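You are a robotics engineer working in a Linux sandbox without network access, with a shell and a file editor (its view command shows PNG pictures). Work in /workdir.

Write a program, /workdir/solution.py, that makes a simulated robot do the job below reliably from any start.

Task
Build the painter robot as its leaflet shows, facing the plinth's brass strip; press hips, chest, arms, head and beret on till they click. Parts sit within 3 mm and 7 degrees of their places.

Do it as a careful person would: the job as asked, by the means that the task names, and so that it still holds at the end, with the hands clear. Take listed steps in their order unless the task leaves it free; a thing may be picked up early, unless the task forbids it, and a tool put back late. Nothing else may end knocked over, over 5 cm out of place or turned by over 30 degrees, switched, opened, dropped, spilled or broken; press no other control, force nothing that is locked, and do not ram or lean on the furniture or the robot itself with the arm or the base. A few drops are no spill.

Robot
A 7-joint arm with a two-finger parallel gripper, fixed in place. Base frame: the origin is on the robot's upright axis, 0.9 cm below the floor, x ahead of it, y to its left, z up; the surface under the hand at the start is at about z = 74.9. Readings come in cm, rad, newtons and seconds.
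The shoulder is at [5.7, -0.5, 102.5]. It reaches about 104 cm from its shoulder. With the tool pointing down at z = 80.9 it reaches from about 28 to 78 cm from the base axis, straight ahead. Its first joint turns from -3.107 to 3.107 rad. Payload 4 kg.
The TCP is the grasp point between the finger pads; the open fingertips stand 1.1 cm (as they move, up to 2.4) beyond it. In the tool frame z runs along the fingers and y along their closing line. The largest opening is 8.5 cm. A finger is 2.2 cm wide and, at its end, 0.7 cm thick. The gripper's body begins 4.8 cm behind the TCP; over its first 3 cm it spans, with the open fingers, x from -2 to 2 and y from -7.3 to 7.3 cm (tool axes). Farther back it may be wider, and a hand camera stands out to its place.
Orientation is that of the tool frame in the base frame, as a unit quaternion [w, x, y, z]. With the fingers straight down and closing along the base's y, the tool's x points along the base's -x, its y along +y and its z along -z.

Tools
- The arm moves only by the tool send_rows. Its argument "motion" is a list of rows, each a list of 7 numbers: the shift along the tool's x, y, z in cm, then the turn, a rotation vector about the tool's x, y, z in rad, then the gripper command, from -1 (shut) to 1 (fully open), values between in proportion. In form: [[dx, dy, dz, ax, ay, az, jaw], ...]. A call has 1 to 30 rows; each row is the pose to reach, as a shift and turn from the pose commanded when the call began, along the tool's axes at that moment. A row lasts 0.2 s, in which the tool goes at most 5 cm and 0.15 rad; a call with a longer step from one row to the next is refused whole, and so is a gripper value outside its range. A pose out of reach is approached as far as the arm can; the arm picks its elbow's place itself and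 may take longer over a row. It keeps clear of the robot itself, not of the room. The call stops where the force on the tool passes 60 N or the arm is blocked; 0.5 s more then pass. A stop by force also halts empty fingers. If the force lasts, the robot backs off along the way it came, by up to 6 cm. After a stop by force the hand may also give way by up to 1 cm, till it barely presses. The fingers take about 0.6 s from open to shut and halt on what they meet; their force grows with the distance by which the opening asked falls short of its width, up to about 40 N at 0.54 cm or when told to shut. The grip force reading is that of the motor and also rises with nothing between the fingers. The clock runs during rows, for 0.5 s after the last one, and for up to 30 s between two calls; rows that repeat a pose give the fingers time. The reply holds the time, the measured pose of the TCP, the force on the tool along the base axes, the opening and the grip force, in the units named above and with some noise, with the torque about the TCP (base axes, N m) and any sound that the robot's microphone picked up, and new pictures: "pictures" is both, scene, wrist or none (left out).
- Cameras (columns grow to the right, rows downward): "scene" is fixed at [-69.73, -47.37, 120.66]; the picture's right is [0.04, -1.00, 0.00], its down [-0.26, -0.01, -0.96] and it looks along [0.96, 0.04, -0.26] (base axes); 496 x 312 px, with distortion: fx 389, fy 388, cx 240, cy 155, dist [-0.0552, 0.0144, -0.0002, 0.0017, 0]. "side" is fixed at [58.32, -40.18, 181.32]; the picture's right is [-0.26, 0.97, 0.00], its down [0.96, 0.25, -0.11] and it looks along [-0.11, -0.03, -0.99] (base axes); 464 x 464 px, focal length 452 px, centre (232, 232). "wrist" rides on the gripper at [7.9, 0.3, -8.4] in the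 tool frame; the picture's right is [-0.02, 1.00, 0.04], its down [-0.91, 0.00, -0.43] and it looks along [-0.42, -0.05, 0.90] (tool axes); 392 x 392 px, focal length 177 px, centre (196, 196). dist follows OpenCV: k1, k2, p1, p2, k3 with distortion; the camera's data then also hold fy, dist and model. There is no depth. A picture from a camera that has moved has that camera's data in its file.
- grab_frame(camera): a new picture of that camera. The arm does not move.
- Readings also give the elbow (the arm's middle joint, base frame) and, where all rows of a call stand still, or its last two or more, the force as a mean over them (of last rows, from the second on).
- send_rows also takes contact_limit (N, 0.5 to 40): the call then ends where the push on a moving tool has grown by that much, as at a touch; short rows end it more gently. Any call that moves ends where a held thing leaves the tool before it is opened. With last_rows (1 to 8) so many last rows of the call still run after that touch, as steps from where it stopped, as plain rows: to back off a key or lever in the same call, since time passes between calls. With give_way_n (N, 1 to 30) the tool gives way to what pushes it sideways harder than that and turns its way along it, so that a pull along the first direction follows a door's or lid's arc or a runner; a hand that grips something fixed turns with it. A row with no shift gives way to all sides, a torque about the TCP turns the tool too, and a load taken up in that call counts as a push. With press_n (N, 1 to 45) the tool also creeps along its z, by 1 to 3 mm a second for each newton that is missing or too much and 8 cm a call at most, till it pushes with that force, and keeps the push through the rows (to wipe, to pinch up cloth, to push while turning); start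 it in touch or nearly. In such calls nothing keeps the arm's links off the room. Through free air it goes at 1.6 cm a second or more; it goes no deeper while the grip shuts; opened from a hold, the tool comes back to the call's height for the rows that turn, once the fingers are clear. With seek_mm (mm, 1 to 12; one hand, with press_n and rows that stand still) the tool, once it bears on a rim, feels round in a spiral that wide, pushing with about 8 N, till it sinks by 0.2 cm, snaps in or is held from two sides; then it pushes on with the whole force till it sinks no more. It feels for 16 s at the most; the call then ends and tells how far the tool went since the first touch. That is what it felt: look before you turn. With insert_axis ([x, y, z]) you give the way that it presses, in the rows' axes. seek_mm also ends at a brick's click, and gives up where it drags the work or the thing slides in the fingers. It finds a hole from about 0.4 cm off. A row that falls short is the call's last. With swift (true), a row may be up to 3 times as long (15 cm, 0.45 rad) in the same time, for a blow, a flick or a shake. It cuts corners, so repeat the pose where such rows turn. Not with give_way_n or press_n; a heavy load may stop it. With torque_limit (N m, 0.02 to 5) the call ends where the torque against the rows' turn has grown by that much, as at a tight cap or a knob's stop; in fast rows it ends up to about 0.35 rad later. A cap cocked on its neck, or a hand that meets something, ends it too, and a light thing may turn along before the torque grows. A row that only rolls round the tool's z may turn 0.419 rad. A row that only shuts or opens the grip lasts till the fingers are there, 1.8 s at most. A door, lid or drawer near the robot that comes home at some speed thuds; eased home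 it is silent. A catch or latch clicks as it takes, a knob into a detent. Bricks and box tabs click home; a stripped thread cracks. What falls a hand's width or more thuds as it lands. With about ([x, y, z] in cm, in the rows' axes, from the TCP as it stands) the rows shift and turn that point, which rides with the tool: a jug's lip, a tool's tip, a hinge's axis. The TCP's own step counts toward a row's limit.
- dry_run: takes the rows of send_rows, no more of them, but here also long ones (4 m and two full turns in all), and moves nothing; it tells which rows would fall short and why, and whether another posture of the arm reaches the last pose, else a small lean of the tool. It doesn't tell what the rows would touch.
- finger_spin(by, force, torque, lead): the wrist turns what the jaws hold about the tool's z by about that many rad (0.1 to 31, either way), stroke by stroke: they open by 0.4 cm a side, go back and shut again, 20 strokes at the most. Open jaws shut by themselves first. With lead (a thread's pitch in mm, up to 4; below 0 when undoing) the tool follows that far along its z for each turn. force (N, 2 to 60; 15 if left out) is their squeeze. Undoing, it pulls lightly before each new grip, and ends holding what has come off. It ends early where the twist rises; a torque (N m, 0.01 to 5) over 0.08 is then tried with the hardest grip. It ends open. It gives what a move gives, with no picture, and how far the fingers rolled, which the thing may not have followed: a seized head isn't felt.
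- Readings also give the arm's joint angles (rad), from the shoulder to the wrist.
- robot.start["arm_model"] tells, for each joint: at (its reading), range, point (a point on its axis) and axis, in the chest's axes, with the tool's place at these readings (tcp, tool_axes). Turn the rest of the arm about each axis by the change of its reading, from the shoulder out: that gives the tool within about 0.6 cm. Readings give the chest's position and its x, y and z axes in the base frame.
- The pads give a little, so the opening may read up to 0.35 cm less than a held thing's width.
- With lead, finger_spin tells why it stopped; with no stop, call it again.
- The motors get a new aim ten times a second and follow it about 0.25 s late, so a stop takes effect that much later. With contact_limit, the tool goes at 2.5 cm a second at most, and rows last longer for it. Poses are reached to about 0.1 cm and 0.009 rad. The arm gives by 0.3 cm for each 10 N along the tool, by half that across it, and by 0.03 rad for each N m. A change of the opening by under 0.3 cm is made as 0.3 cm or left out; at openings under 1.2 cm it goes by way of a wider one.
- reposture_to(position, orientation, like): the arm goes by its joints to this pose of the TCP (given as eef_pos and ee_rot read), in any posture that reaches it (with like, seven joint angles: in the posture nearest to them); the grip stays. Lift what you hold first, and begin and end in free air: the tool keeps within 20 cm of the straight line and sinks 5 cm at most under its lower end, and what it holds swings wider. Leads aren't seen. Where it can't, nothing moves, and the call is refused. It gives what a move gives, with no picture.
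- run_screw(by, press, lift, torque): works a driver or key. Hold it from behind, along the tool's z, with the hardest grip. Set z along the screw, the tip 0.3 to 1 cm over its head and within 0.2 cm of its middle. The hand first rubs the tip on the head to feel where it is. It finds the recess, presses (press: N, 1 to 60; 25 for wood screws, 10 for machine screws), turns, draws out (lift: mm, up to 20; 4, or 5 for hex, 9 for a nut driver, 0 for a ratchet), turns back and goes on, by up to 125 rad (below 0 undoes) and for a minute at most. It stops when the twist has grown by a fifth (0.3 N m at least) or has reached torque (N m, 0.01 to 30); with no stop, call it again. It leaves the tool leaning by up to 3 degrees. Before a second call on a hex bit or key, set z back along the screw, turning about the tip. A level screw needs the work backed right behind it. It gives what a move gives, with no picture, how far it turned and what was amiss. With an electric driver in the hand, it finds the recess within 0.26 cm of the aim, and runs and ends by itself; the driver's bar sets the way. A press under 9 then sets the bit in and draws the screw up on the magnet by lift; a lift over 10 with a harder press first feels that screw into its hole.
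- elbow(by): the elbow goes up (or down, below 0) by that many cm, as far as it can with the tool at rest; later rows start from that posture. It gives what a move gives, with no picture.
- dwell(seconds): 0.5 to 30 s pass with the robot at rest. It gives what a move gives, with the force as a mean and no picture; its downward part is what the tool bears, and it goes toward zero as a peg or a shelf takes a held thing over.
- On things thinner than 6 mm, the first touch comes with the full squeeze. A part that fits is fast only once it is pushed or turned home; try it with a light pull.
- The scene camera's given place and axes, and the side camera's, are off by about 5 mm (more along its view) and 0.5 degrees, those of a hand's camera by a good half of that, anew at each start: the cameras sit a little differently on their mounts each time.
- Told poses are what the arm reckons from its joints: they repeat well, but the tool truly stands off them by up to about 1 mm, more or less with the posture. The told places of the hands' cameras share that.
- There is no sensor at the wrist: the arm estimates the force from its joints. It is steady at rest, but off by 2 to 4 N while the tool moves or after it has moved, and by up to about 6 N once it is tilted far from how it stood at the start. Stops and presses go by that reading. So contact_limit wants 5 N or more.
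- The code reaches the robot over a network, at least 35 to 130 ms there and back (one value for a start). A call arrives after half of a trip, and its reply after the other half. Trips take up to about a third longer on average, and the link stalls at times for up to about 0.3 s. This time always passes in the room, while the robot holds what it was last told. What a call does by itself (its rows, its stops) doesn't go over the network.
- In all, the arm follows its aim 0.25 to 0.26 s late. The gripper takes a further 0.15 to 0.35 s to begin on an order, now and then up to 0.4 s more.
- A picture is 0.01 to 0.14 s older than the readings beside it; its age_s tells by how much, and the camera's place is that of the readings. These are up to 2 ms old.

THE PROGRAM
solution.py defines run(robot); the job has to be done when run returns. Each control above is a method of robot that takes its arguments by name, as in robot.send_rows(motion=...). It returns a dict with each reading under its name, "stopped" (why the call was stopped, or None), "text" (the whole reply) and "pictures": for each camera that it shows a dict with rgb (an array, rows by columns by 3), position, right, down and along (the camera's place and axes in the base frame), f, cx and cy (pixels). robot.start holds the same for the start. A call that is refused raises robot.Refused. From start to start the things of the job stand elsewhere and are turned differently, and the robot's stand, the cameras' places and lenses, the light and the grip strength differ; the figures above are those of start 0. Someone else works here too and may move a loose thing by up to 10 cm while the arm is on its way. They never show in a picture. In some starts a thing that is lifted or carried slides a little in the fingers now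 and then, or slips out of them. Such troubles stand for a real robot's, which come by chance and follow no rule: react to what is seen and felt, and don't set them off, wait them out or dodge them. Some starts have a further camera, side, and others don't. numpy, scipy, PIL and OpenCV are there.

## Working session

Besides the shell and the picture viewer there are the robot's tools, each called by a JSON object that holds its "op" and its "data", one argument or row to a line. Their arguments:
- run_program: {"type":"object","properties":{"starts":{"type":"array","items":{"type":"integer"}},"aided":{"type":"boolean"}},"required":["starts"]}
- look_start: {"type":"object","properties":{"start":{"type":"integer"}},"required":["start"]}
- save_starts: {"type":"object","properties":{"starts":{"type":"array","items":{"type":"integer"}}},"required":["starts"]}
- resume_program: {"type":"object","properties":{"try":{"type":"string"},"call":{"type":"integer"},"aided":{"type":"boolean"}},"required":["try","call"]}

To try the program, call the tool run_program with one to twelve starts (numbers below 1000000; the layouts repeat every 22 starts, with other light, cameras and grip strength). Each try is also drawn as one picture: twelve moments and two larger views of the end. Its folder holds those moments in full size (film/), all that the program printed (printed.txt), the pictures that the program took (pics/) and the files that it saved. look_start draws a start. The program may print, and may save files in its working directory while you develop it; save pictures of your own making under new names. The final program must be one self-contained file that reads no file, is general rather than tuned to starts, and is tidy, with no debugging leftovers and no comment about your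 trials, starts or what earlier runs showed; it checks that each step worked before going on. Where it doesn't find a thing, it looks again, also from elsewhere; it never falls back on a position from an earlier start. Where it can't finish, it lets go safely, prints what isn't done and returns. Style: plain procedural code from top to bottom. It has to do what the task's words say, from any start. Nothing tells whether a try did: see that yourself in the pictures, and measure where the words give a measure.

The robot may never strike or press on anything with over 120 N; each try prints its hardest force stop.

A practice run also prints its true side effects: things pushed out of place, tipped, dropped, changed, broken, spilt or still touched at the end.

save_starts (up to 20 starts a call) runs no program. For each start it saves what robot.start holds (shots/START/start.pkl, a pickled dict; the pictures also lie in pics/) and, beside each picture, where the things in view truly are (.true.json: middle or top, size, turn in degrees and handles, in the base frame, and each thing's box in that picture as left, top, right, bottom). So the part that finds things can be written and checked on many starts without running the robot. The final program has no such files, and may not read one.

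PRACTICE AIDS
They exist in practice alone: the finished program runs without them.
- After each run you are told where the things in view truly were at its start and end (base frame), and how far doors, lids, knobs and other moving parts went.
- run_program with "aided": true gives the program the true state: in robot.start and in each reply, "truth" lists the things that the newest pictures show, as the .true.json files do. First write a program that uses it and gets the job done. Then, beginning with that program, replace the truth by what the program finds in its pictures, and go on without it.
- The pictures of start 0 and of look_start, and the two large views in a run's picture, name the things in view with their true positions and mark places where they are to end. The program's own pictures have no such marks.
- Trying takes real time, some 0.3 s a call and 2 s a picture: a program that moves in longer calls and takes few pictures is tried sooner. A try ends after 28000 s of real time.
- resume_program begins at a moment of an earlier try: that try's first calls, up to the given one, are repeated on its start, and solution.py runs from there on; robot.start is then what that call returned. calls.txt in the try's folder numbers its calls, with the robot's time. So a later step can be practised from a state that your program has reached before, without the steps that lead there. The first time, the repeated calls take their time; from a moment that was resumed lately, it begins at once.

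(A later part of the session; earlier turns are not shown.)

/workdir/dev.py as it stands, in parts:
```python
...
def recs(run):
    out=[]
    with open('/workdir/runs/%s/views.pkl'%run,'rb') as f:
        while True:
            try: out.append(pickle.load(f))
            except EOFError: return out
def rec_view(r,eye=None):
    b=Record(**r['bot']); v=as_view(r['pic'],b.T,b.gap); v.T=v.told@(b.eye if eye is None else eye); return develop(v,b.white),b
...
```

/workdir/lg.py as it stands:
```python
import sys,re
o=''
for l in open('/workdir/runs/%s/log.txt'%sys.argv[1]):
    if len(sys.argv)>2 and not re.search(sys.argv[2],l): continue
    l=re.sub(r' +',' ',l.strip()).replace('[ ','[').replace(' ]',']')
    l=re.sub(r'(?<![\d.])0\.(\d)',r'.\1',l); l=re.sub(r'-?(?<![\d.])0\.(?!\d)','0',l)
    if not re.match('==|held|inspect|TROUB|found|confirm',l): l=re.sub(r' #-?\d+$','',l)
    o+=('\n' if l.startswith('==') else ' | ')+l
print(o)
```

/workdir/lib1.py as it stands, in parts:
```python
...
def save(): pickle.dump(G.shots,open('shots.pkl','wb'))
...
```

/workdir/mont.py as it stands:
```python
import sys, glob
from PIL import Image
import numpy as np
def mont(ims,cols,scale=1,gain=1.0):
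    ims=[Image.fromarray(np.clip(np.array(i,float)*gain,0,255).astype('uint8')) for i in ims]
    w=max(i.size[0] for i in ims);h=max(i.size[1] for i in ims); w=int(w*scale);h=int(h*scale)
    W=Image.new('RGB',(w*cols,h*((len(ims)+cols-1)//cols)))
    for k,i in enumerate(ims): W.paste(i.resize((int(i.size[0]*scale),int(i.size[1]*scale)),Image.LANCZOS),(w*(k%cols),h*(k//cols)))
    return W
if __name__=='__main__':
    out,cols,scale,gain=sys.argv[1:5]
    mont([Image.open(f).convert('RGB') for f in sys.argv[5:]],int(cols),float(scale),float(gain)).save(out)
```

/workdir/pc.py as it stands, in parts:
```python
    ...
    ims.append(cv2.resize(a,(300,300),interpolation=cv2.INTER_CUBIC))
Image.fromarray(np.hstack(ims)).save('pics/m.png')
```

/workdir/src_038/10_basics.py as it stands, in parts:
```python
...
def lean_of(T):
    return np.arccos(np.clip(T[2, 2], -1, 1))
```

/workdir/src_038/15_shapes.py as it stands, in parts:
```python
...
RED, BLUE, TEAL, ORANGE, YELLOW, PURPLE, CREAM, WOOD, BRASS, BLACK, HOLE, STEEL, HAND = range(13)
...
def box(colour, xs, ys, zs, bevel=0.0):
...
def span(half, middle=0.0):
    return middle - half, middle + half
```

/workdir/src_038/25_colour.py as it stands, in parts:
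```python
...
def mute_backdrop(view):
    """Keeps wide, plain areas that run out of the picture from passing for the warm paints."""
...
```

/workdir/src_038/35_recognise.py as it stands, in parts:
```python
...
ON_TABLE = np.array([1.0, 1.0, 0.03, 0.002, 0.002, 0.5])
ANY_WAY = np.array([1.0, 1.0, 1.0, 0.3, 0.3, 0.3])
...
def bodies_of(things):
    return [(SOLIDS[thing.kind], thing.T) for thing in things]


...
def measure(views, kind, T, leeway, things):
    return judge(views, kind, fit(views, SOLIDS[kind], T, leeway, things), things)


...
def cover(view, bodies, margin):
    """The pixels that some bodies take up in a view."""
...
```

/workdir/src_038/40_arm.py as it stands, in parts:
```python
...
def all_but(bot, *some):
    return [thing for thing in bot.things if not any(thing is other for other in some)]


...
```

{"op": "run_program", "data": {
  "starts": [133,135,138,142,143,144,145,146,148,150,151,152]
}}

```text
start 133: the program ran to its end; ended at 1119 s after 624 calls; force stops 0; side effects: none; picture: runs/038_start133/film.png
truly, at the start (base frame, cm): maquette plinth middle [60.4, -24.0, 80.1], turned -129.0 degrees; robot boot middle [28.9, -23.4, 76.1], turned -134.0 degrees; robot leg middle [45.7, -18.4, 77.2], turned 175.0 degrees; robot boot middle [43.4, -31.4, 76.1], turned 89.0 degrees; robot leg middle [48.6, -43.2, 77.2], turned -121.0 degrees; ribbed waist ring middle [32.5, -17.3, 75.7], turned 48.0 degrees; robot collar middle [50.8, -16.4, 75.4], turned 153.0 degrees; tiny paint pot middle [52.4, 8.4, 76.1], turned -122.0 degrees; tiny paintbrush middle [58.5, 1.8, 79.1], turned -89.0 degrees; robot hip block middle [68.4, -14.0, 76.7], turned 19.0 degrees; robot chest middle [74.3, 9.0, 77.0], turned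 119.0 degrees; robot arm with a fist middle [49.6, -38.8, 75.9], turned 94.0 degrees; robot arm with a flat hand middle [34.8, -37.4, 75.9], turned 14.0 degrees; robot head middle [63.4, 18.9, 77.3], turned 70.0 degrees; robot beret middle [51.4, -0.7, 76.0], turned 102.0 degrees; mini lamp middle [33.2, -61.7, 77.1], turned -87.0 degrees
truly, at the end (base frame, cm): maquette plinth middle [60.4, -24.0, 80.1], turned -129.0 degrees; robot boot middle [61.1, -22.0, 78.3], turned -130.0 degrees; robot leg middle [61.8, -22.6, 81.8], turned -119.0 degrees; robot boot middle [58.6, -25.0, 78.3], turned -127.0 degrees; robot leg middle [59.4, -25.6, 81.8], turned 18.0 degrees; ribbed waist ring middle [60.5, -24.1, 87.3], turned 110.0 degrees; robot collar middle [60.5, -24.1, 93.8], turned 129.0 degrees; tiny paint pot middle [53.3, -23.8, 93.3], turned -174.0 degrees; tiny paintbrush middle [59.2, -17.4, 95.3], turned -143.0 degrees; robot hip block middle [60.6, -24.1, 86.7], turned -130.0 degrees; robot chest middle [60.6, -24.1, 91.8], turned -130.0 degrees; robot arm with a fist middle [61.2, -19.1, 92.3], turned -130.0 degrees; robot arm with a flat hand middle [55.5, -25.5, 92.3], turned -129.0 degrees; robot head middle [60.6, -24.1, 96.7], turned -130.0 degrees; robot beret middle [60.6, -24.1, 99.4], turned 154.0 degrees
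The painter robot is built.

start 135: the program ran to its end; ended at 1150 s after 610 calls; force stops 0; side effects: none; picture: runs/038_start135/film.png
truly, at the start (base frame, cm): maquette plinth middle [54.0, 19.8, 79.5], turned -21.0 degrees; robot boot middle [58.3, 7.8, 75.5], turned -129.0 degrees; robot leg middle [40.3, 27.8, 76.6], turned -46.0 degrees; robot boot middle [68.6, 13.0, 75.5], turned 79.0 degrees; robot leg middle [46.0, 2.6, 76.6], turned 17.0 degrees; ribbed waist ring middle [19.9, 38.7, 75.1], turned 69.0 degrees; robot collar middle [55.8, 1.4, 74.8], turned -137.0 degrees; tiny paint pot middle [40.8, 47.8, 75.5], turned 60.0 degrees; tiny paintbrush middle [32.9, 28.9, 78.5], turned -111.0 degrees; robot hip block middle [49.0, 50.0, 76.1], turned -11.0 degrees; robot chest middle [60.2, 30.5, 76.4], turned 129.0 degrees; robot arm with a fist middle [41.5, 8.9, 75.3], turned -13.0 degrees; robot arm with a flat hand middle [63.7, -2.0, 75.3], turned 109.0 degrees; robot head middle [69.8, 23.3, 76.7], turned 110.0 degrees; robot beret middle [78.0, 5.7, 75.4], turned 44.0 degrees; brush stand middle [32.9, 28.9, 75.3], turned 131.0 degrees
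truly, at the end (base frame, cm): maquette plinth middle [54.0, 19.9, 79.5], turned -21.0 degrees; robot boot middle [55.6, 18.5, 77.7], turned -20.0 degrees; robot leg middle [52.3, 20.8, 81.2], turned -115.0 degrees; robot boot middle [52.0, 19.9, 77.7], turned -21.0 degrees; robot leg middle [55.9, 19.5, 81.2], turned -1.0 degrees; ribbed waist ring middle [54.1, 20.1, 86.8], turned -42.0 degrees; robot collar middle [54.0, 20.1, 93.3], turned -159.0 degrees; tiny paint pot middle [56.2, 13.2, 92.8], turned 74.0 degrees; tiny paintbrush middle [48.2, 16.6, 94.8], turned -132.0 degrees; robot hip block middle [54.1, 20.1, 86.2], turned -21.0 degrees; robot chest middle [54.1, 20.1, 91.3], turned -21.0 degrees; robot arm with a fist middle [49.2, 19.1, 91.8], turned -20.0 degrees; robot arm with a flat hand middle [57.1, 15.8, 91.8], turned -21.0 degrees; robot head middle [54.1, 20.1, 96.2], turned -21.0 degrees; robot beret middle [54.1, 20.1, 98.9], turned 54.0 degrees; brush stand middle [32.9, 28.9, 75.3], turned 131.0 degrees
something has moved the leg
The painter robot is built.

start 138: the program ran to its end; ended at 1224 s after 685 calls; force stops 0; side effects: none; picture: runs/038_start138/film.png
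truly, at the start (base frame, cm): maquette plinth middle [26.8, -50.7, 78.8], turned -77.0 degrees; robot boot middle [18.7, -56.0, 74.8], turned 99.0 degrees; robot leg middle [52.6, -56.0, 75.9], turned 73.0 degrees; robot boot middle [41.5, -64.0, 74.8], turned -146.0 degrees; robot leg middle [39.8, -69.2, 75.9], turned 141.0 degrees; ribbed waist ring middle [21.3, -40.8, 74.4], turned -34.0 degrees; robot collar middle [63.2, -37.3, 74.1], turned 110.0 degrees; tiny paint pot middle [3.0, -50.7, 74.8], turned 150.0 degrees; tiny paintbrush middle [57.0, -35.3, 77.8], turned 40.0 degrees; robot hip block middle [29.4, -38.9, 75.4], turned -5.0 degrees; robot chest middle [46.1, -38.6, 75.7], turned 85.0 degrees; robot arm with a fist middle [21.9, -64.7, 74.6], turned -161.0 degrees; robot arm with a flat hand middle [7.4, -59.1, 74.6], turned 30.0 degrees; robot head middle [15.1, -49.1, 76.0], turned -162.0 degrees; robot beret middle [15.6, -41.0, 74.7], turned -120.0 degrees; brush stand middle [57.0, -35.3, 74.6], turned 39.0 degrees
truly, at the end (base frame, cm): maquette plinth middle [26.8, -50.7, 78.8], turned -77.0 degrees; robot boot middle [25.6, -49.0, 77.0], turned -77.0 degrees; robot leg middle [27.4, -52.5, 80.5], turned 47.0 degrees; robot boot middle [26.5, -52.8, 77.0], turned -76.0 degrees; robot leg middle [26.6, -48.9, 80.5], turned -9.0 degrees; ribbed waist ring middle [27.0, -50.7, 86.0], turned -113.0 degrees; robot collar middle [27.0, -50.6, 92.5], turned 45.0 degrees; tiny paint pot middle [22.3, -56.1, 92.0], turned -31.0 degrees; tiny paintbrush middle [20.8, -47.7, 94.0], turned 21.0 degrees; robot hip block middle [27.0, -50.7, 85.4], turned -77.0 degrees; robot chest middle [27.0, -50.7, 90.5], turned -77.0 degrees; robot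 arm with a fist middle [23.4, -47.1, 91.0], turned -77.0 degrees; robot arm with a flat hand middle [25.0, -55.5, 91.0], turned -77.0 degrees; robot head middle [27.0, -50.7, 95.4], turned -78.0 degrees; robot beret middle [27.0, -50.7, 98.1], turned -22.0 degrees
The painter robot is built.

start 142: the program ran to its end; ended at 1179 s after 653 calls; force stops 0; side effects: none; picture: runs/038_start142/film.png
truly, at the start (base frame, cm): maquette plinth middle [28.8, -60.6, 78.6], turned -1.0 degrees; robot boot middle [44.5, -61.8, 74.6], turned -49.0 degrees; robot leg middle [40.9, -39.9, 75.7], turned 103.0 degrees; robot boot middle [28.4, -40.4, 74.6], turned 111.0 degrees; robot leg middle [6.5, -58.6, 75.7], turned 70.0 degrees; ribbed waist ring middle [12.2, -62.6, 74.2], turned -84.0 degrees; robot collar middle [4.4, -76.9, 73.9], turned 54.0 degrees; tiny paint pot middle [12.5, -57.7, 74.6], turned 163.0 degrees; tiny paintbrush middle [9.8, -44.2, 77.2], turned 143.0 degrees; robot hip block middle [41.8, -53.5, 75.2], turned 29.0 degrees; robot chest middle [53.6, -64.6, 75.5], turned 93.0 degrees; robot arm with a fist middle [50.2, -40.7, 74.4], turned -75.0 degrees; robot arm with a flat hand middle [17.1, -66.9, 74.4], turned 7.0 degrees; robot head middle [49.6, -46.8, 75.8], turned -159.0 degrees; robot beret middle [19.8, -40.9, 74.5], turned 160.0 degrees; brush stand middle [8.9, -46.6, 74.4], turned 23.0 degrees
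truly, at the end (base frame, cm): maquette plinth middle [28.9, -60.6, 78.6], turned -1.0 degrees; robot boot middle [30.7, -61.4, 76.8], turned -2.0 degrees; robot leg middle [27.0, -60.4, 80.3], turned 150.0 degrees; robot boot middle [27.0, -61.3, 76.8], turned -1.0 degrees; robot leg middle [30.8, -60.4, 80.3], turned 165.0 degrees; ribbed waist ring middle [28.9, -60.4, 85.8], turned -39.0 degrees; robot collar middle [28.8, -60.4, 92.4], turned 172.0 degrees; tiny paint pot middle [33.1, -66.2, 91.9], turned -26.0 degrees; tiny paintbrush middle [24.5, -65.7, 93.9], turned -168.0 degrees; robot hip block middle [28.9, -60.4, 85.2], turned -1.0 degrees; robot chest middle [28.9, -60.4, 90.4], turned -1.0 degrees; robot arm with a fist middle [24.5, -62.9, 90.9], turned -1.0 degrees; robot arm with a flat hand middle [33.1, -63.4, 90.9], turned -1.0 degrees; robot head middle [28.9, -60.4, 95.3], turned -1.0 degrees; robot beret middle [28.9, -60.4, 98.0], turned -127.0 degrees; brush stand middle [8.9, -46.6, 74.4], turned 23.0 degrees
The painter robot is built.

start 143: the program ran to its end; ended at 1155 s after 619 calls; force stops 0; side effects: none; picture: runs/038_start143/film.png
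truly, at the start (base frame, cm): maquette plinth middle [66.7, -39.4, 79.4], turned -37.0 degrees; robot boot middle [53.2, -21.2, 75.4], turned 1.0 degrees; robot leg middle [44.9, -36.6, 76.5], turned 102.0 degrees; robot boot middle [72.7, -28.1, 75.4], turned -178.0 degrees; robot leg middle [47.0, -17.0, 76.5], turned 38.0 degrees; ribbed waist ring middle [52.3, -55.1, 75.0], turned -131.0 degrees; robot collar middle [49.3, -50.8, 74.7], turned 41.0 degrees; tiny paint pot middle [76.3, -33.8, 75.4], turned 130.0 degrees; tiny paintbrush middle [63.1, -22.1, 78.4], turned -21.0 degrees; robot hip block middle [42.5, -48.7, 76.0], turned -83.0 degrees; robot chest middle [81.4, -21.3, 76.3], turned -153.0 degrees; robot arm with a fist middle [54.4, -33.6, 75.2], turned -54.0 degrees; robot arm with a flat hand middle [32.8, -39.2, 75.2], turned -112.0 degrees; robot head middle [55.8, -9.9, 76.6], turned -143.0 degrees; robot beret middle [45.9, -25.7, 75.3], turned 14.0 degrees; mini lamp middle [26.5, -72.0, 76.4], turned -147.0 degrees
truly, at the end (base frame, cm): maquette plinth middle [63.2, -41.4, 79.4], turned -62.0 degrees; robot boot middle [63.4, -43.4, 77.6], turned -62.0 degrees; robot leg middle [62.5, -39.6, 81.1], turned 86.0 degrees; robot boot middle [61.7, -40.0, 77.6], turned -62.0 degrees; robot leg middle [64.3, -42.9, 81.1], turned -48.0 degrees; ribbed waist ring middle [63.4, -41.2, 86.6], turned -106.0 degrees; robot collar middle [63.4, -41.3, 93.1], turned 9.0 degrees; tiny paint pot middle [60.4, -47.8, 92.6], turned 154.0 degrees; tiny paintbrush middle [56.6, -40.0, 94.6], turned -31.0 degrees; robot hip block middle [63.4, -41.3, 86.0], turned -62.0 degrees; robot chest middle [63.4, -41.3, 91.1], turned -62.0 degrees; robot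 arm with a fist middle [59.0, -38.7, 91.6], turned -62.0 degrees; robot arm with a flat hand middle [62.8, -46.5, 91.6], turned -62.0 degrees; robot head middle [63.4, -41.3, 96.0], turned -62.0 degrees; robot beret middle [63.4, -41.3, 98.7], turned 88.0 degrees; brush stand middle [63.1, -22.1, 75.2], turned 33.0 degrees
The painter robot is built.

start 144: the program ran to its end; ended at 1176 s after 644 calls; force stops 0; side effects: none; picture: runs/038_start144/film.png
truly, at the start (base frame, cm): maquette plinth middle [16.1, -60.0, 79.0], turned 180.0 degrees; robot boot middle [12.1, -69.1, 75.0], turned -98.0 degrees; robot leg middle [15.7, -50.2, 76.1], turned 175.0 degrees; robot boot middle [22.2, -72.4, 75.0], turned 174.0 degrees; robot leg middle [22.6, -48.9, 76.1], turned -6.0 degrees; ribbed waist ring middle [-2.8, -50.1, 74.6], turned -46.0 degrees; robot collar middle [12.9, -43.4, 74.3], turned 59.0 degrees; tiny paint pot middle [7.2, -74.7, 75.0], turned 144.0 degrees; tiny paintbrush middle [40.0, -46.7, 78.0], turned 114.0 degrees; robot hip block middle [33.0, -67.3, 75.6], turned 62.0 degrees; robot chest middle [44.7, -58.6, 75.9], turned -130.0 degrees; robot arm with a fist middle [7.3, -50.5, 74.8], turned -140.0 degrees; robot arm with a flat hand middle [0.5, -58.1, 74.8], turned 22.0 degrees; robot head middle [-0.7, -71.8, 76.2], turned -116.0 degrees; robot beret middle [40.8, -71.6, 74.9], turned 95.0 degrees
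truly, at the end (base frame, cm): maquette plinth middle [16.1, -60.0, 79.0], turned 180.0 degrees; robot boot middle [18.0, -59.4, 77.2], turned -179.0 degrees; robot leg middle [18.0, -60.3, 80.7], turned -109.0 degrees; robot boot middle [14.2, -59.3, 77.2], turned 179.0 degrees; robot leg middle [14.2, -60.3, 80.7], turned 60.0 degrees; ribbed waist ring middle [16.0, -60.3, 86.2], turned 39.0 degrees; robot collar middle [16.1, -60.2, 92.7], turned 101.0 degrees; tiny paint pot middle [11.9, -54.5, 92.2], turned 69.0 degrees; tiny paintbrush middle [20.5, -54.9, 94.2], turned 60.0 degrees; robot hip block middle [16.1, -60.3, 85.6], turned 180.0 degrees; robot chest middle [16.1, -60.3, 90.7], turned 179.0 degrees; robot arm with a fist middle [20.4, -57.6, 91.2], turned 180.0 degrees; robot arm with a flat hand middle [11.8, -57.3, 91.2], turned 180.0 degrees; robot head middle [16.1, -60.3, 95.6], turned 180.0 degrees; robot beret middle [16.1, -60.3, 98.3], turned 156.0 degrees
The painter robot is built.

start 145: the program ran to its end; ended at 1705 s after 848 calls; force stops 0; side effects: none; picture: runs/038_start145/film.png
truly, at the start (base frame, cm): maquette plinth middle [46.2, 20.5, 79.5], turned 82.0 degrees; robot boot middle [48.8, 31.4, 75.4], turned -126.0 degrees; robot leg middle [35.1, 5.6, 76.5], turned -129.0 degrees; robot boot middle [49.9, 51.0, 75.4], turned 85.0 degrees; robot leg middle [51.2, 5.3, 76.5], turned 45.0 degrees; ribbed waist ring middle [64.7, 7.4, 75.0], turned -90.0 degrees; robot collar middle [60.3, 22.6, 74.7], turned -45.0 degrees; tiny paint pot middle [57.8, 10.7, 75.4], turned 70.0 degrees; tiny paintbrush middle [48.5, 58.2, 78.4], turned -131.0 degrees; robot hip block middle [65.8, 28.8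, 76.0], turned -8.0 degrees; robot chest middle [61.7, 45.6, 76.3], turned 58.0 degrees; robot arm with a fist middle [46.1, -2.2, 75.2], turned 121.0 degrees; robot arm with a flat hand middle [39.3, -8.3, 75.2], turned -93.0 degrees; robot head middle [54.7, -7.7, 76.6], turned -87.0 degrees; robot beret middle [38.6, 42.0, 75.3], turned 79.0 degrees
truly, at the end (base frame, cm): maquette plinth middle [46.2, 20.5, 79.5], turned 82.0 degrees; robot boot middle [46.6, 18.5, 77.6], turned 84.0 degrees; robot leg middle [45.7, 18.7, 81.1], turned -119.0 degrees; robot boot middle [47.2, 22.3, 77.6], turned 84.0 degrees; robot leg middle [46.2, 22.4, 81.1], turned 119.0 degrees; ribbed waist ring middle [45.9, 20.6, 86.7], turned 20.0 degrees; robot collar middle [45.9, 20.5, 93.2], turned 40.0 degrees; tiny paint pot middle [52.2, 24.0, 92.7], turned 42.0 degrees; tiny paintbrush middle [50.7, 15.5, 94.7], turned 159.0 degrees; robot hip block middle [45.9, 20.5, 86.1], turned 82.0 degrees; robot chest middle [45.9, 20.5, 91.2], turned 82.0 degrees; robot arm with a fist middle [48.0, 15.9, 91.7], turned 83.0 degrees; robot arm with a flat hand middle [49.5, 24.4, 91.7], turned 82.0 degrees; robot head middle [45.9, 20.5, 96.1], turned 83.0 degrees; robot beret middle [45.9, 20.5, 98.8], turned 116.0 degrees
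something has moved the boot
The painter robot is built.

start 146: the program ran to its end; ended at 1138 s after 628 calls; force stops 0; side effects: none; picture: runs/038_start146/film.png
truly, at the start (base frame, cm): maquette plinth middle [47.9, -33.6, 78.6], turned 149.0 degrees; robot boot middle [49.3, -53.4, 74.5], turned 125.0 degrees; robot leg middle [27.7, -20.8, 75.6], turned -128.0 degrees; robot boot middle [67.9, 5.9, 74.5], turned -6.0 degrees; robot leg middle [55.9, -17.7, 75.6], turned -46.0 degrees; ribbed waist ring middle [53.4, -11.8, 74.1], turned 35.0 degrees; robot collar middle [36.7, -49.1, 73.8], turned 155.0 degrees; tiny paint pot middle [29.8, -33.0, 74.5], turned 80.0 degrees; tiny paintbrush middle [51.1, 1.8, 77.5], turned 91.0 degrees; robot hip block middle [66.5, -4.4, 75.1], turned -157.0 degrees; robot chest middle [66.6, -25.0, 75.4], turned 29.0 degrees; robot arm with a fist middle [22.3, -29.8, 74.3], turned -7.0 degrees; robot arm with a flat hand middle [46.5, -8.2, 74.3], turned 84.0 degrees; robot head middle [35.3, -42.9, 75.7], turned -173.0 degrees; robot beret middle [38.8, -18.5, 74.4], turned -50.0 degrees; brush stand middle [51.1, 1.8, 74.3], turned 91.0 degrees
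truly, at the end (base frame, cm): maquette plinth middle [47.9, -33.6, 78.6], turned 149.0 degrees; robot boot middle [46.6, -32.0, 76.7], turned 149.0 degrees; robot leg middle [46.1, -32.8, 80.2], turned -108.0 degrees; robot boot middle [49.9, -34.0, 76.7], turned 149.0 degrees; robot leg middle [49.3, -34.9, 80.2], turned -63.0 degrees; ribbed waist ring middle [47.8, -33.9, 85.8], turned 16.0 degrees; robot collar middle [47.7, -33.8, 92.3], turned -130.0 degrees; tiny paint pot middle [47.0, -26.7, 91.8], turned 11.0 degrees; tiny paintbrush middle [54.2, -31.4, 93.8], turned 80.0 degrees; robot hip block middle [47.7, -33.8, 85.2], turned 149.0 degrees; robot chest middle [47.7, -33.8, 90.3], turned 149.0 degrees; robot arm with a fist middle [52.8, -33.8, 90.8], turned 149.0 degrees; robot arm with a flat hand middle [45.6, -29.1, 90.8], turned 149.0 degrees; robot head middle [47.7, -33.8, 95.2], turned 150.0 degrees; robot beret middle [47.7, -33.8, 97.9], turned -79.0 degrees
The painter robot is built.

start 148: the program ran to its end; ended at 1186 s after 613 calls; force stops 0; side effects: none; picture: runs/038_start148/film.png
truly, at the start (base frame, cm): maquette plinth middle [74.9, -4.6, 79.5], turned 36.0 degrees; robot boot middle [30.6, -17.7, 75.5], turned 42.0 degrees; robot leg middle [42.2, -6.6, 76.6], turned 125.0 degrees; robot boot middle [46.5, -37.6, 75.5], turned -36.0 degrees; robot leg middle [49.2, -16.5, 76.6], turned 9.0 degrees; ribbed waist ring middle [65.6, -14.1, 75.1], turned -164.0 degrees; robot collar middle [19.4, -23.0, 74.8], turned 45.0 degrees; tiny paint pot middle [56.7, -32.9, 75.5], turned 135.0 degrees; tiny paintbrush middle [69.8, 4.7, 78.5], turned 42.0 degrees; robot hip block middle [65.6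, 13.8, 76.1], turned -176.0 degrees; robot chest middle [55.6, -10.7, 76.4], turned 125.0 degrees; robot arm with a fist middle [53.4, -23.5, 75.3], turned 141.0 degrees; robot arm with a flat hand middle [29.0, -29.5, 75.3], turned 32.0 degrees; robot head middle [37.7, -26.4, 76.7], turned 102.0 degrees; robot beret middle [46.5, -21.2, 75.4], turned -131.0 degrees; leaflet middle [73.8, -42.4, 87.5], turned -132.0 degrees
truly, at the end (base frame, cm): maquette plinth middle [74.9, -4.6, 79.5], turned 36.0 degrees; robot boot middle [76.8, -4.1, 77.7], turned 37.0 degrees; robot leg middle [73.2, -5.6, 81.2], turned 59.0 degrees; robot boot middle [73.8, -6.3, 77.7], turned 36.0 degrees; robot leg middle [76.3, -3.3, 81.2], turned -11.0 degrees; ribbed waist ring middle [74.7, -4.4, 86.7], turned -37.0 degrees; robot collar middle [74.7, -4.4, 93.2], turned -140.0 degrees; tiny paint pot middle [81.6, -6.6, 92.7], turned 126.0 degrees; tiny paintbrush middle [74.4, -11.3, 94.7], turned 66.0 degrees; robot hip block middle [74.7, -4.4, 86.1], turned 36.0 degrees; robot chest middle [74.7, -4.4, 91.2], turned 36.0 degrees; robot arm with a fist middle [72.8, -9.1, 91.7], turned 36.0 degrees; robot arm with a flat hand middle [80.0, -4.3, 91.7], turned 36.0 degrees; robot head middle [74.7, -4.4, 96.1], turned 35.0 degrees; robot beret middle [74.7, -4.4, 98.8], turned -10.0 degrees
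The painter robot is built.

start 150: the program ran to its end; ended at 1168 s after 609 calls; force stops 0; side effects: none; picture: runs/038_start150/film.png
truly, at the start (base frame, cm): maquette plinth middle [46.0, -24.1, 80.2], turned -163.0 degrees; robot boot middle [25.0, -28.5, 76.1], turned 37.0 degrees; robot leg middle [15.5, -29.8, 77.2], turned -128.0 degrees; robot boot middle [64.7, -24.4, 76.1], turned -165.0 degrees; robot leg middle [26.1, -48.6, 77.2], turned -32.0 degrees; ribbed waist ring middle [70.7, -8.9, 75.7], turned -7.0 degrees; robot collar middle [37.0, -28.6, 75.4], turned 104.0 degrees; tiny paint pot middle [39.3, -39.4, 76.1], turned 71.0 degrees; tiny paintbrush middle [55.7, -3.2, 79.1], turned 149.0 degrees; robot hip block middle [77.4, -22.6, 76.7], turned 81.0 degrees; robot chest middle [40.8, -11.7, 77.0], turned 93.0 degrees; robot arm with a fist middle [19.5, -42.5, 75.9], turned 82.0 degrees; robot arm with a flat hand middle [39.5, -58.1, 75.9], turned 156.0 degrees; robot head middle [18.5, -34.0, 77.3], turned -166.0 degrees; robot beret middle [52.0, -32.5, 76.0], turned -18.0 degrees; brush stand middle [55.7, -3.2, 75.9], turned 26.0 degrees
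truly, at the end (base frame, cm): maquette plinth middle [46.0, -24.1, 80.2], turned -163.0 degrees; robot boot middle [44.0, -24.0, 78.3], turned -163.0 degrees; robot leg middle [44.3, -24.9, 81.8], turned -75.0 degrees; robot boot middle [47.6, -22.9, 78.3], turned -164.0 degrees; robot leg middle [47.9, -23.8, 81.8], turned 124.0 degrees; ribbed waist ring middle [46.2, -24.4, 87.4], turned -20.0 degrees; robot collar middle [46.1, -24.3, 93.9], turned -92.0 degrees; tiny paint pot middle [40.3, -20.1, 93.4], turned 41.0 degrees; tiny paintbrush middle [48.6, -18.0, 95.4], turned 65.0 degrees; robot hip block middle [46.1, -24.4, 86.8], turned -163.0 degrees; robot chest middle [46.1, -24.4, 91.9], turned -163.0 degrees; robot arm with a fist middle [49.4, -20.6, 92.4], turned -163.0 degrees; robot arm with a flat hand middle [41.1, -22.8, 92.4], turned -163.0 degrees; robot head middle [46.1, -24.4, 96.8], turned -163.0 degrees; robot beret middle [46.1, -24.4, 99.5], turned 62.0 degrees
the chest slipped from the fingers
The painter robot is built.

start 151: the program ran to its end; ended at 1297 s after 697 calls; force stops 0; side effects: none; picture: runs/038_start151/film.png
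truly, at the start (base frame, cm): maquette plinth middle [62.3, -37.3, 78.3], turned -138.0 degrees; robot boot middle [51.4, -43.4, 74.3], turned 108.0 degrees; robot leg middle [32.4, -37.6, 75.4], turned -82.0 degrees; robot boot middle [56.9, -16.9, 74.3], turned 158.0 degrees; robot leg middle [41.7, -28.2, 75.4], turned -172.0 degrees; ribbed waist ring middle [39.8, -56.7, 73.9], turned -126.0 degrees; robot collar middle [82.7, -30.5, 73.6], turned 112.0 degrees; tiny paint pot middle [53.7, -32.5, 74.3], turned 26.0 degrees; tiny paintbrush middle [78.2, -15.4, 77.3], turned 33.0 degrees; robot hip block middle [47.5, -57.2, 74.9], turned -126.0 degrees; robot chest middle [69.8, -25.9, 75.2], turned 65.0 degrees; robot arm with a fist middle [39.8, -35.2, 74.1], turned -80.0 degrees; robot arm with a flat hand middle [35.3, -45.0, 74.1], turned -137.0 degrees; robot head middle [76.7, -34.1, 75.5], turned 129.0 degrees; robot beret middle [52.3, -22.7, 74.2], turned 156.0 degrees
truly, at the end (base frame, cm): maquette plinth middle [62.3, -37.3, 78.3], turned -138.0 degrees; robot boot middle [60.4, -38.0, 76.5], turned -138.0 degrees; robot leg middle [61.1, -38.7, 80.0], turned -176.0 degrees; robot boot middle [63.2, -35.5, 76.5], turned -137.0 degrees; robot leg middle [63.9, -36.2, 80.0], turned -8.0 degrees; ribbed waist ring middle [62.5, -37.4, 85.6], turned 63.0 degrees; robot collar middle [62.5, -37.4, 92.1], turned -145.0 degrees; tiny paint pot middle [55.4, -36.1, 91.6], turned 26.0 degrees; tiny paintbrush middle [62.0, -30.6, 93.6], turned 24.0 degrees; robot hip block middle [62.5, -37.5, 85.0], turned -138.0 degrees; robot chest middle [62.5, -37.5, 90.1], turned -138.0 degrees; robot arm with a fist middle [63.9, -32.6, 90.6], turned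 -138.0 degrees; robot arm with a flat hand middle [57.3, -38.2, 90.6], turned -138.0 degrees; robot head middle [62.5, -37.5, 95.0], turned -137.0 degrees; robot beret middle [62.5, -37.5, 97.7], turned 174.0 degrees
The painter robot is built.

start 152: the program ran to its end; ended at 1110 s after 593 calls; force stops 0; side effects: none; picture: runs/038_start152/film.png
truly, at the start (base frame, cm): maquette plinth middle [55.1, -22.3, 78.4], turned -27.0 degrees; robot boot middle [46.0, -6.3, 74.4], turned -99.0 degrees; robot leg middle [25.4, -24.3, 75.5], turned -120.0 degrees; robot boot middle [55.2, -12.2, 74.4], turned -55.0 degrees; robot leg middle [35.9, -24.1, 75.5], turned 5.0 degrees; ribbed waist ring middle [33.7, -20.1, 74.0], turned 65.0 degrees; robot collar middle [19.5, -31.9, 73.7], turned -162.0 degrees; tiny paint pot middle [40.2, -52.5, 74.4], turned 167.0 degrees; tiny paintbrush middle [59.2, 4.5, 77.0], turned -96.0 degrees; robot hip block middle [49.7, -40.4, 75.8], turned -52.0 degrees; robot chest middle [68.8, -15.7, 75.3], turned 112.0 degrees; robot arm with a fist middle [42.4, -43.5, 74.2], turned -104.0 degrees; robot arm with a flat hand middle [33.0, -31.1, 74.2], turned 132.0 degrees; robot head middle [64.9, -6.5, 75.6], turned -142.0 degrees; robot beret middle [45.2, -13.9, 74.3], turned 45.0 degrees; brush stand middle [59.1, 7.5, 74.2], turned 80.0 degrees
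truly, at the end (base frame, cm): maquette plinth middle [55.1, -22.3, 78.4], turned -27.0 degrees; robot boot middle [53.1, -22.1, 76.6], turned -26.0 degrees; robot leg middle [56.9, -23.0, 80.1], turned -93.0 degrees; robot boot middle [56.5, -23.8, 76.6], turned -27.0 degrees; robot leg middle [53.5, -21.3, 80.1], turned 45.0 degrees; ribbed waist ring middle [55.2, -22.2, 85.6], turned 80.0 degrees; robot collar middle [55.1, -22.2, 92.1], turned -131.0 degrees; tiny paint pot middle [56.5, -29.2, 91.7], turned 167.0 degrees; tiny paintbrush middle [48.9, -25.0, 93.7], turned -102.0 degrees; robot hip block middle [55.2, -22.1, 85.0], turned -27.0 degrees; robot chest middle [55.2, -22.1, 90.1], turned -27.0 degrees; robot arm with a fist middle [50.1, -22.6, 90.7], turned -26.0 degrees; robot arm with a flat hand middle [57.7, -26.7, 90.7], turned -27.0 degrees; robot head middle [55.2, -22.1, 95.0], turned -27.0 degrees; robot beret middle [55.2, -22.1, 97.8], turned 3.0 degrees; leaflet middle [66.9, -47.9, 86.5], turned -134.0 degrees
The painter robot is built.
```

```bash
cd /workdir && python lg.py 038_start145 'TROUB|==|survey|look far|round|found|gone' | cut -c1-1500 | head -8; grep -h -c SLID runs/038_*/log.txt | tr '\n' ' '; grep -h "SLID" runs/038_*/log.txt; for s in runs/038_*; do echo -n "$(grep -c 'heard: snap' $s/log.txt) "; done
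```

```text
 | survey plinth q.50, collar q.88, boot q.85, ring q.85, beret q.80, hips q.80, chest q.75, boot q.66, leg q.65, leg q.59, palm q.51, fist q.50, head q.47, pot q.47, brush q.47, stand q.38 []
== right boot 149.2 #25 | round [49. 31. 75.] [] [] | found boot q.82 .96 .0 .02 #28
== left boot 210.1 #33 | round [50. 51. 75.] [] [] | found boot q.79 .94 .0 .0 #36 | TROUBLE something has moved the boot [49.8 51. 6.2] #37
== left boot 241.5 #40 | round [50. 51. 75.] [] [] | round [44. 55. 75.] [] [] | found boot q.83 .95 .0 .01 #46
== right leg 299.2 #51 | round [35. 6. 76.] [] [] | found leg q.74 .84 .0 -.0 #54
== left leg 356.2 #59 | round [51. 5. 76.] [] [] | found leg q.71 .84 .0 .03 #62
== hips 409.6 #67 | round [66. 30. 76.] [] [] | found hips q.75 .91 1.57 1.79 #70
== waist ring 470.4 #75 | round [65. 7. 75.] [] [] | found ring q.92 .99 .0 .03 #78
0 0 0 0 0 0 0 0 0 0 0 0 6 6 6 6 6 6 6 6 6 6 6 6 
```

View /workdir/runs/038_start145/film.png

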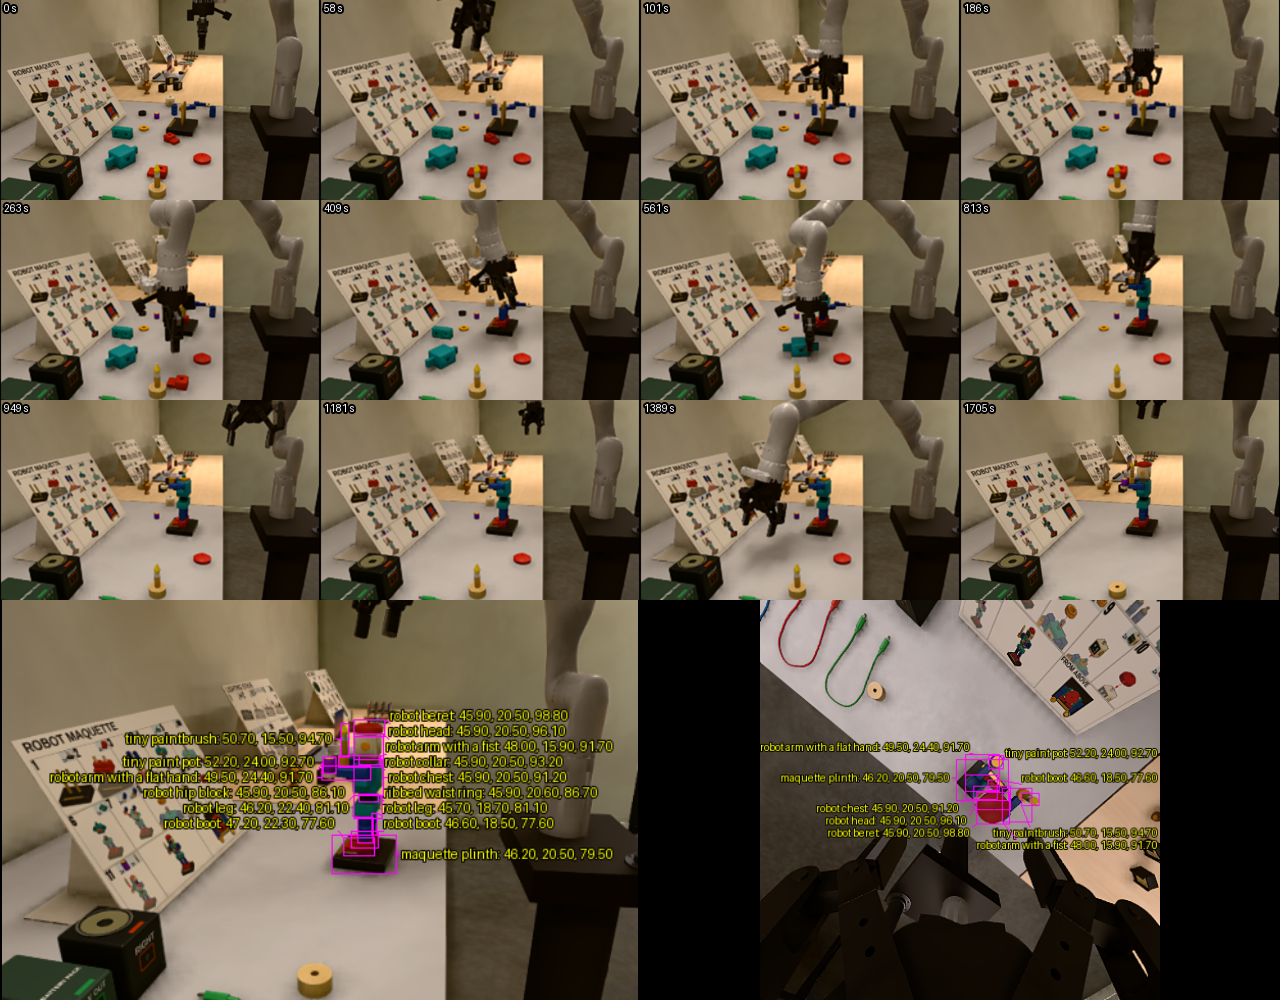

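```bash
cd /workdir && python lg.py 038_start145 'TROUB|==|survey|look far|round|found|gone' | grep "== beret" | cut -c1-1800; cat src/38_map.py
```

```text
== beret 1525.1 #251 | round [39. 42. 75.] [] [] | found beret q.90 .98 .0 .07 #254

# ---------------------------------------------------------------- the table and its clutter

MAP_REACH = 115


def table_white(views):
    """The colour of the table: that of the bright, nearly grey pixels beside the teal parts."""
    samples = []
    for view in views:
        hue, saturation, value = cv2.split(cv2.cvtColor(view.rgb.astype(np.float32),
                                                        cv2.COLOR_RGB2HSV))
        teal = ndimage.binary_erosion((abs(hue - 185) < 45) & (saturation > 0.45) & (value > 25))
        near = ndimage.distance_transform_edt(~teal) + (0 if teal.any() else np.inf)
        samples.append(view.rgb[(near > 6) & (near < 20) & (saturation < 0.45) & ~view.blocked])
    samples = np.concatenate(samples)
    if len(samples) < 100:
        samples = np.concatenate([view.rgb[~view.blocked] for view in views])
    return np.median(samples[samples.sum(1) >= np.percentile(samples.sum(1), 30)], axis=0)


def hull_of(mask):
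    filled = np.zeros(mask.shape, np.uint8)
    if mask.any():
        cv2.fillConvexPoly(filled, cv2.convexHull(np.argwhere(mask)[:, ::-1].astype(np.int32)), 1)
    return filled > 0


def wide_areas(mask):
    labels, _ = ndimage.label(mask)
    return mask & (np.bincount(labels.ravel()) > 80)[labels]


def in_range(view, points):
    row, column, shown = pixels_at(view, points, view.blocked)
    return row, column, shown & (norm(points - view.T[:3, 3], axis=-1) < 72)


def plain_cells(grid, views, things):
    """For each cell of the table's plane: the share of views that show something there, and
    its colour. Things already known count as bare table."""
    seen, marked, shade = np.zeros(grid.shape[:2]), 0, 0
    for view in views:
        row, column, shown = in_range(view, grid)
        known = cover(view, bodies_of(things), 5)
        soft = cv2.GaussianBlur(view.shade, (0, 0), 1.2)
        seen += shown
        odd = (roughness(view, 5) > 0.16) | (soft.max(2) < 0.35)
        marked += shown & (odd & ~known)[row, column]
        shade += np.where(known[..., None], 1, soft)[row, column] * shown[..., None]
    return np.where(seen, marked, 1) / np.maximum(seen, 1), shade / np.maximum(seen, 1)[..., None]


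def bench_tops(bot, grid, marked, shade):
    """The bare cells of the plinth's table, and of it and its neighbour, behind the front edge."""
    taken = ndimage.binary_propagation(marked > 0.6, mask=ndimage.binary_opening(marked > 0))
    bare = ndimage.binary_opening(~taken & (shade.max(2) > 0.55))
    grey = wide_areas(bare & (shade.min(2) > 0.87 * shade.max(2)))
    wood = wide_areas(bare & (shade[..., 2] < 0.78 * shade[..., 0]) & (shade[..., 0] > 0.75))
    away = norm(grid - bot.plinth.T[:3, 3], axis=2)
    joined = ndimage.binary_dilation(grey, iterations=2)
    near = grey & ndimage.binary_propagation(away < 12, mask=joined & (away < 40))
    ways = np.array([spin(Z, angle)[:3, 0] for angle in np.arange(0, 2 * PI, 0.02)])
    edges = np.percentile(grid[near | wood | (away < 4)] @ ways.T, 0.5, axis=0)
    behind = grid @ ways[edges.argmax()] > edges.max() - 2
    grey &= ndimage.binary_propagation(near, mask=joined & behind)
    return grey, grey | (wood & behind)


def map_table(bot, views):
    """Finds the bare table, how high anything unknown on it can be, and spots worth a look."""
    steps = np.arange(-MAP_REACH, MAP_REACH + 1)
    grid = np.stack(np.meshgrid(steps, steps, [bot.table], indexing='ij'), -1)[:, :, 0]
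    marked, shade = plain_cells(grid, views, bot.things)
    grey, ground = bench_tops(bot, grid, marked, shade)
    benches = ndimage.binary_erosion(hull_of(ground), iterations=2)
    height, standing = np.zeros(marked.shape), benches & ~ground
    bulky = ndimage.binary_opening(standing & (marked > 0.3), iterations=3)
    for level in np.arange(1, 30, 2):
        height[standing] = level
        standing |= ndimage.binary_dilation(standing, iterations=2) & bulky
        points, free = grid[standing] + Z * level, False
        for view in views:
            behind = on_plane(view, project(view, points)[0], bot.table)
            free |= ground[cell_of(behind)] & in_range(view, behind)[2]
        standing[standing] = ~free
    coarse = ndimage.maximum_filter(height, 2)[::2, ::2]
    below = ndimage.minimum_filter(coarse, 3)
    bot.clutter = np.concatenate([
        grid[::2, ::2][(coarse == level) | ((coarse > level) & (below < level))] + Z * level
        for level in np.arange(1, 30, 2)])
    room = ndimage.distance_transform_edt(grey)[::2, ::2]
    bot.bare = np.c_[grid[::2, ::2, :2][room > 2], room[room > 2]]
    bot.yard = ((ndimage.distance_transform_edt(~hull_of(grey)) < 12)
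                & (ndimage.minimum_filter(height, 9) < 16)
                & (norm((grid - bot.shoulder)[..., :2], axis=2) < 96))
    blobs, _ = ndimage.label(benches & (marked > 0.6))
    bot.leads = [grid[blobs == k + 1].mean(0)
                 for k, window in enumerate(ndimage.find_objects(blobs))
                 if 1 < min(blobs[window].shape) and max(blobs[window].shape) < 16]
    LOG(keep=dict(marked=marked, shade=shade, ground=ground, grey=grey, height=height))


def cell_of(points):
    cells = np.clip(np.round(points[..., :2]).astype(int) + MAP_REACH, 0, 2 * MAP_REACH)
    return cells[..., 0], cells[..., 1]
```

```bash
cd /workdir && python lg.py 038_start145 'TROUB|==|survey|look far|round|found|gone' | grep "== head" | cut -c1-1900
```

```text
== head 881.2 #131 | round [55. -8. 76.] [('head', np.float64(.23), [55.0, -8.0, 76.0])] ['head'] | look far [55. -8. 74.] | round [55. -8. 75.] [('head', np.float64(.23), [55.0, -8.0, 76.0])] ['head'] | look far [46. 21. 74.] | round [46. 21. 75.] [('head', np.float64(.23), [55.0, -8.0, 76.0])] ['head'] | new survey | round [78. 8. 75.] [('head', np.float64(.23), [55.0, -8.0, 76.0])] ['head'] | round [88. 14. 75.] [('head', np.float64(.23), [55.0, -8.0, 76.0])] ['head'] | round [92. 11. 75.] [('head', np.float64(.23), [55.0, -8.0, 76.0])] ['head'] | round [93. 20. 75.] [('head', np.float64(.23), [55.0, -8.0, 76.0])] ['head'] | round [94. 24. 75.] [('head', np.float64(.23), [55.0, -8.0, 76.0])] ['head'] | round [88. 32. 75.] [('head', np.float64(.23), [55.0, -8.0, 76.0])] ['head'] | round [94. 28. 75.] [('head', np.float64(.23), [55.0, -8.0, 76.0])] ['head'] | round [92. 33. 75.] [('head', np.float64(.23), [55.0, -8.0, 76.0])] ['head'] | round [78. 46. 75.] [('head', np.float64(.23), [55.0, -8.0, 76.0])] ['head'] |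 round [91. 44. 75.] [('head', np.float64(.23), [55.0, -8.0, 76.0]), ('head', np.float64(.22), [75.0, 66.0, 77.0])] ['head'] | round [75. 66. 77.] [('head', np.float64(.23), [55.0, -8.0, 76.0])] ['head'] | new survey | round [86. 7. 75.] [('head', np.float64(.23), [55.0, -8.0, 76.0])] ['head'] | round [83. 20. 75.] [('head', np.float64(.23), [55.0, -8.0, 76.0])] ['head'] | round [89. 16. 75.] [('head', np.float64(.23), [55.0, -8.0, 76.0])] ['head'] | round [92. 14. 75.] [('head', np.float64(.23), [55.0, -8.0, 76.0])] ['head'] | round [75. 35. 75.] [('head', np.float64(.23), [55.0, -8.0, 76.0])] ['head'] | round [88. 28. 75.] [('head', np.float64(.23), [55.0, -8.0, 76.0])] ['head'] | round [91. 25. 75.] [('head', np.float64(.23), [55.0, -8.0, 76.0])] ['head'] | round [96. 29. 75.] [('head', np.float64(.23), [55.0, -8.0, 76.0])] ['head'] | round [76. 47. 75.] 
== head 1445.5 #242 | round [51. 1. 76.] [] [] | found head q.77 .95 .0 -.01 #245
```

```bash
cd /workdir && export OMP_NUM_THREADS=1 && python lg.py 038_start145 | grep "== head" | head -1 | rev | cut -c1-330 | rev; python - <<'E'
from dev import *
from PIL import Image
R=recs('038_start145'); rows=[[],[],[]]
for i in (132,133,134,135):
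    v,b=rec_view(R[i]); rows[0].append(v.rgb); rows[1].append(np.repeat(v.like[CREAM][...,None],3,2).copy()); mute_backdrop(v); rows[1][-1][...,0]=v.like[CREAM]
print(b.white)
Image.fromarray(cv2.resize(np.vstack([np.hstack(r) for r in rows[:2]]),None,fx=0.8,fy=0.8,interpolation=cv2.INTER_AREA)).save('pics/m.png')
E
```

```text
[176. 154. 144.]bash: rev: command not found
bash: rev: command not found
```

View /workdir/pics/m.png

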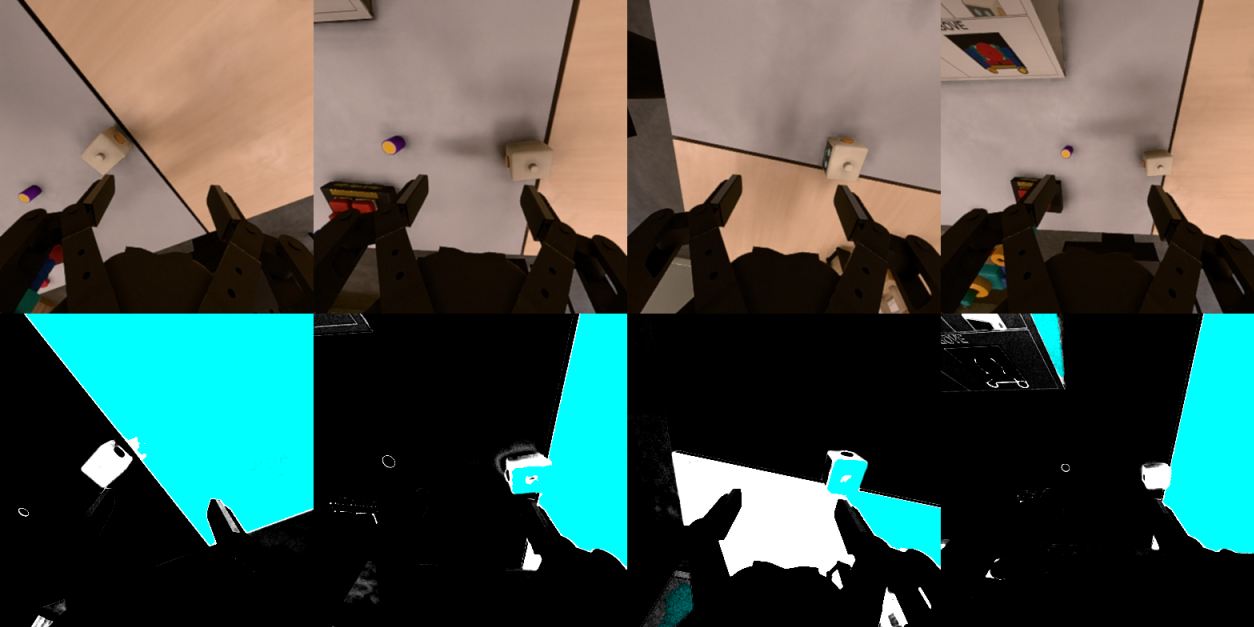

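```bash
cd /workdir && export OMP_NUM_THREADS=1 && python lg.py 038_start145 | grep "== head" | head -1 | python -c "import sys; print(sys.stdin.read()[-300:])"; cat tdet2.py; python - <<'E'
from dev import *
R=recs('038_start145')
vs=[rec_view(R[i])[0] for i in (132,133,134)]; b=rec_view(R[132])[1]
h=[t for t in b.things if t.kind=='head'][0]
for lw in (ANY_WAY,ON_TABLE):
    m=measure(vs,'head',h.T,lw,all_but(b,h)); print('unmuted',m.quality,m.colours,m.T[:3,3]-Z*b.table,lean_of(m.T))
for v in vs:
    hsv=cv2.cvtColor(cv2.GaussianBlur(v.shade,(0,0),1.2),cv2.COLOR_RGB2HSV)
    top=cover(v,[([box(0,span(1.8),span(1.5),(4,4.05))],m.T)],0)
    before=v.like[CREAM].copy(); mute_backdrop(v); wood=(before>200)&(v.like[CREAM]==0)&~cover(v,bodies_of([m]),3)
    print('head',np.percentile(hsv[top],[10,90],axis=0).T.ravel(),'wood',np.percentile(hsv[wood],[2,50,98],axis=0).T.ravel())
E
```

```text
23), [55.0, -8.0, 76.0])] ['head'] | round [85. 49. 75.] [('head', np.float64(.23), [55.0, -8.0, 76.0])] ['head'] | plan False 5.4 13.3 tilts .02 .0 | confirm [.05 .15 0] .95 .5 #240 | gripped 5.4 [.15 -.01 .05] bias [.08 -.01 -.01] [-.004 .018 .001] | held [-.03 0 0] [0 -.006 0] .52 head q.23 #242

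from dev import *
for run in sys.argv[1:]:
    R=recs(run); b=Record(**R[33 if len(R)>33 else -1]['bot']); 
    vs=[rec_view(r|{'bot':r['bot']|{'white':b.white}},b.eye)[0] for r in R[:25]]
    old={}
    for t in b.things: old.setdefault(t.kind,[]).append(t)
    f=recognise(vs,list(SOLIDS)[1:],b.plinth.T[:3,3],70,[b.plinth],b.yard)
    o=[]
    for t in f:
        m=[x for x in old.get(t.kind,[]) if norm(place_of(x)-place_of(t))<2]
        if norm(place_of(t)[:2]-(6,0))>96: pass
        elif not m: o.append('NEW-%s %.2f %s'%(t.kind,t.quality,place_of(t).round()))
        elif t.kind in('head','collar','stand','brush','pot','fist','palm'): o.append('%s %.2f(%.2f)'%(t.kind[:3],t.quality,m[0].quality))
    o+=['LOST-%s %.2f'%(x.kind,x.quality) for x in b.things[1:] if not any(x.kind==t.kind and norm(place_of(x)-place_of(t))<2 for t in f) and x.kind!='boot']
    print(run[-2:],' '.join(o),flush=True)
unmuted 0.5963545416434252 0.9479748430856502 [54.71 -7.64 -0.05] 0.010819114372125254
unmuted 0.5813013215864239 0.9445432313346248 [54.72 -7.64 -0.08] 0.0002513932639357773
head [38.89 41.41  0.14  0.17  0.89  1.06] wood [28.56 30.49 32.13  0.21  0.25  0.3   0.97  1.13  1.26]
head [37.89 40.23  0.17  0.21  0.8   1.  ] wood [29.07 30.59 32.01  0.21  0.26  0.28  1.    1.17  1.32]
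head [39.72 41.43  0.13  0.16  1.04  1.19] wood [30.46 31.5  33.17  0.26  0.28  0.3   0.96  1.16  1.19]
```

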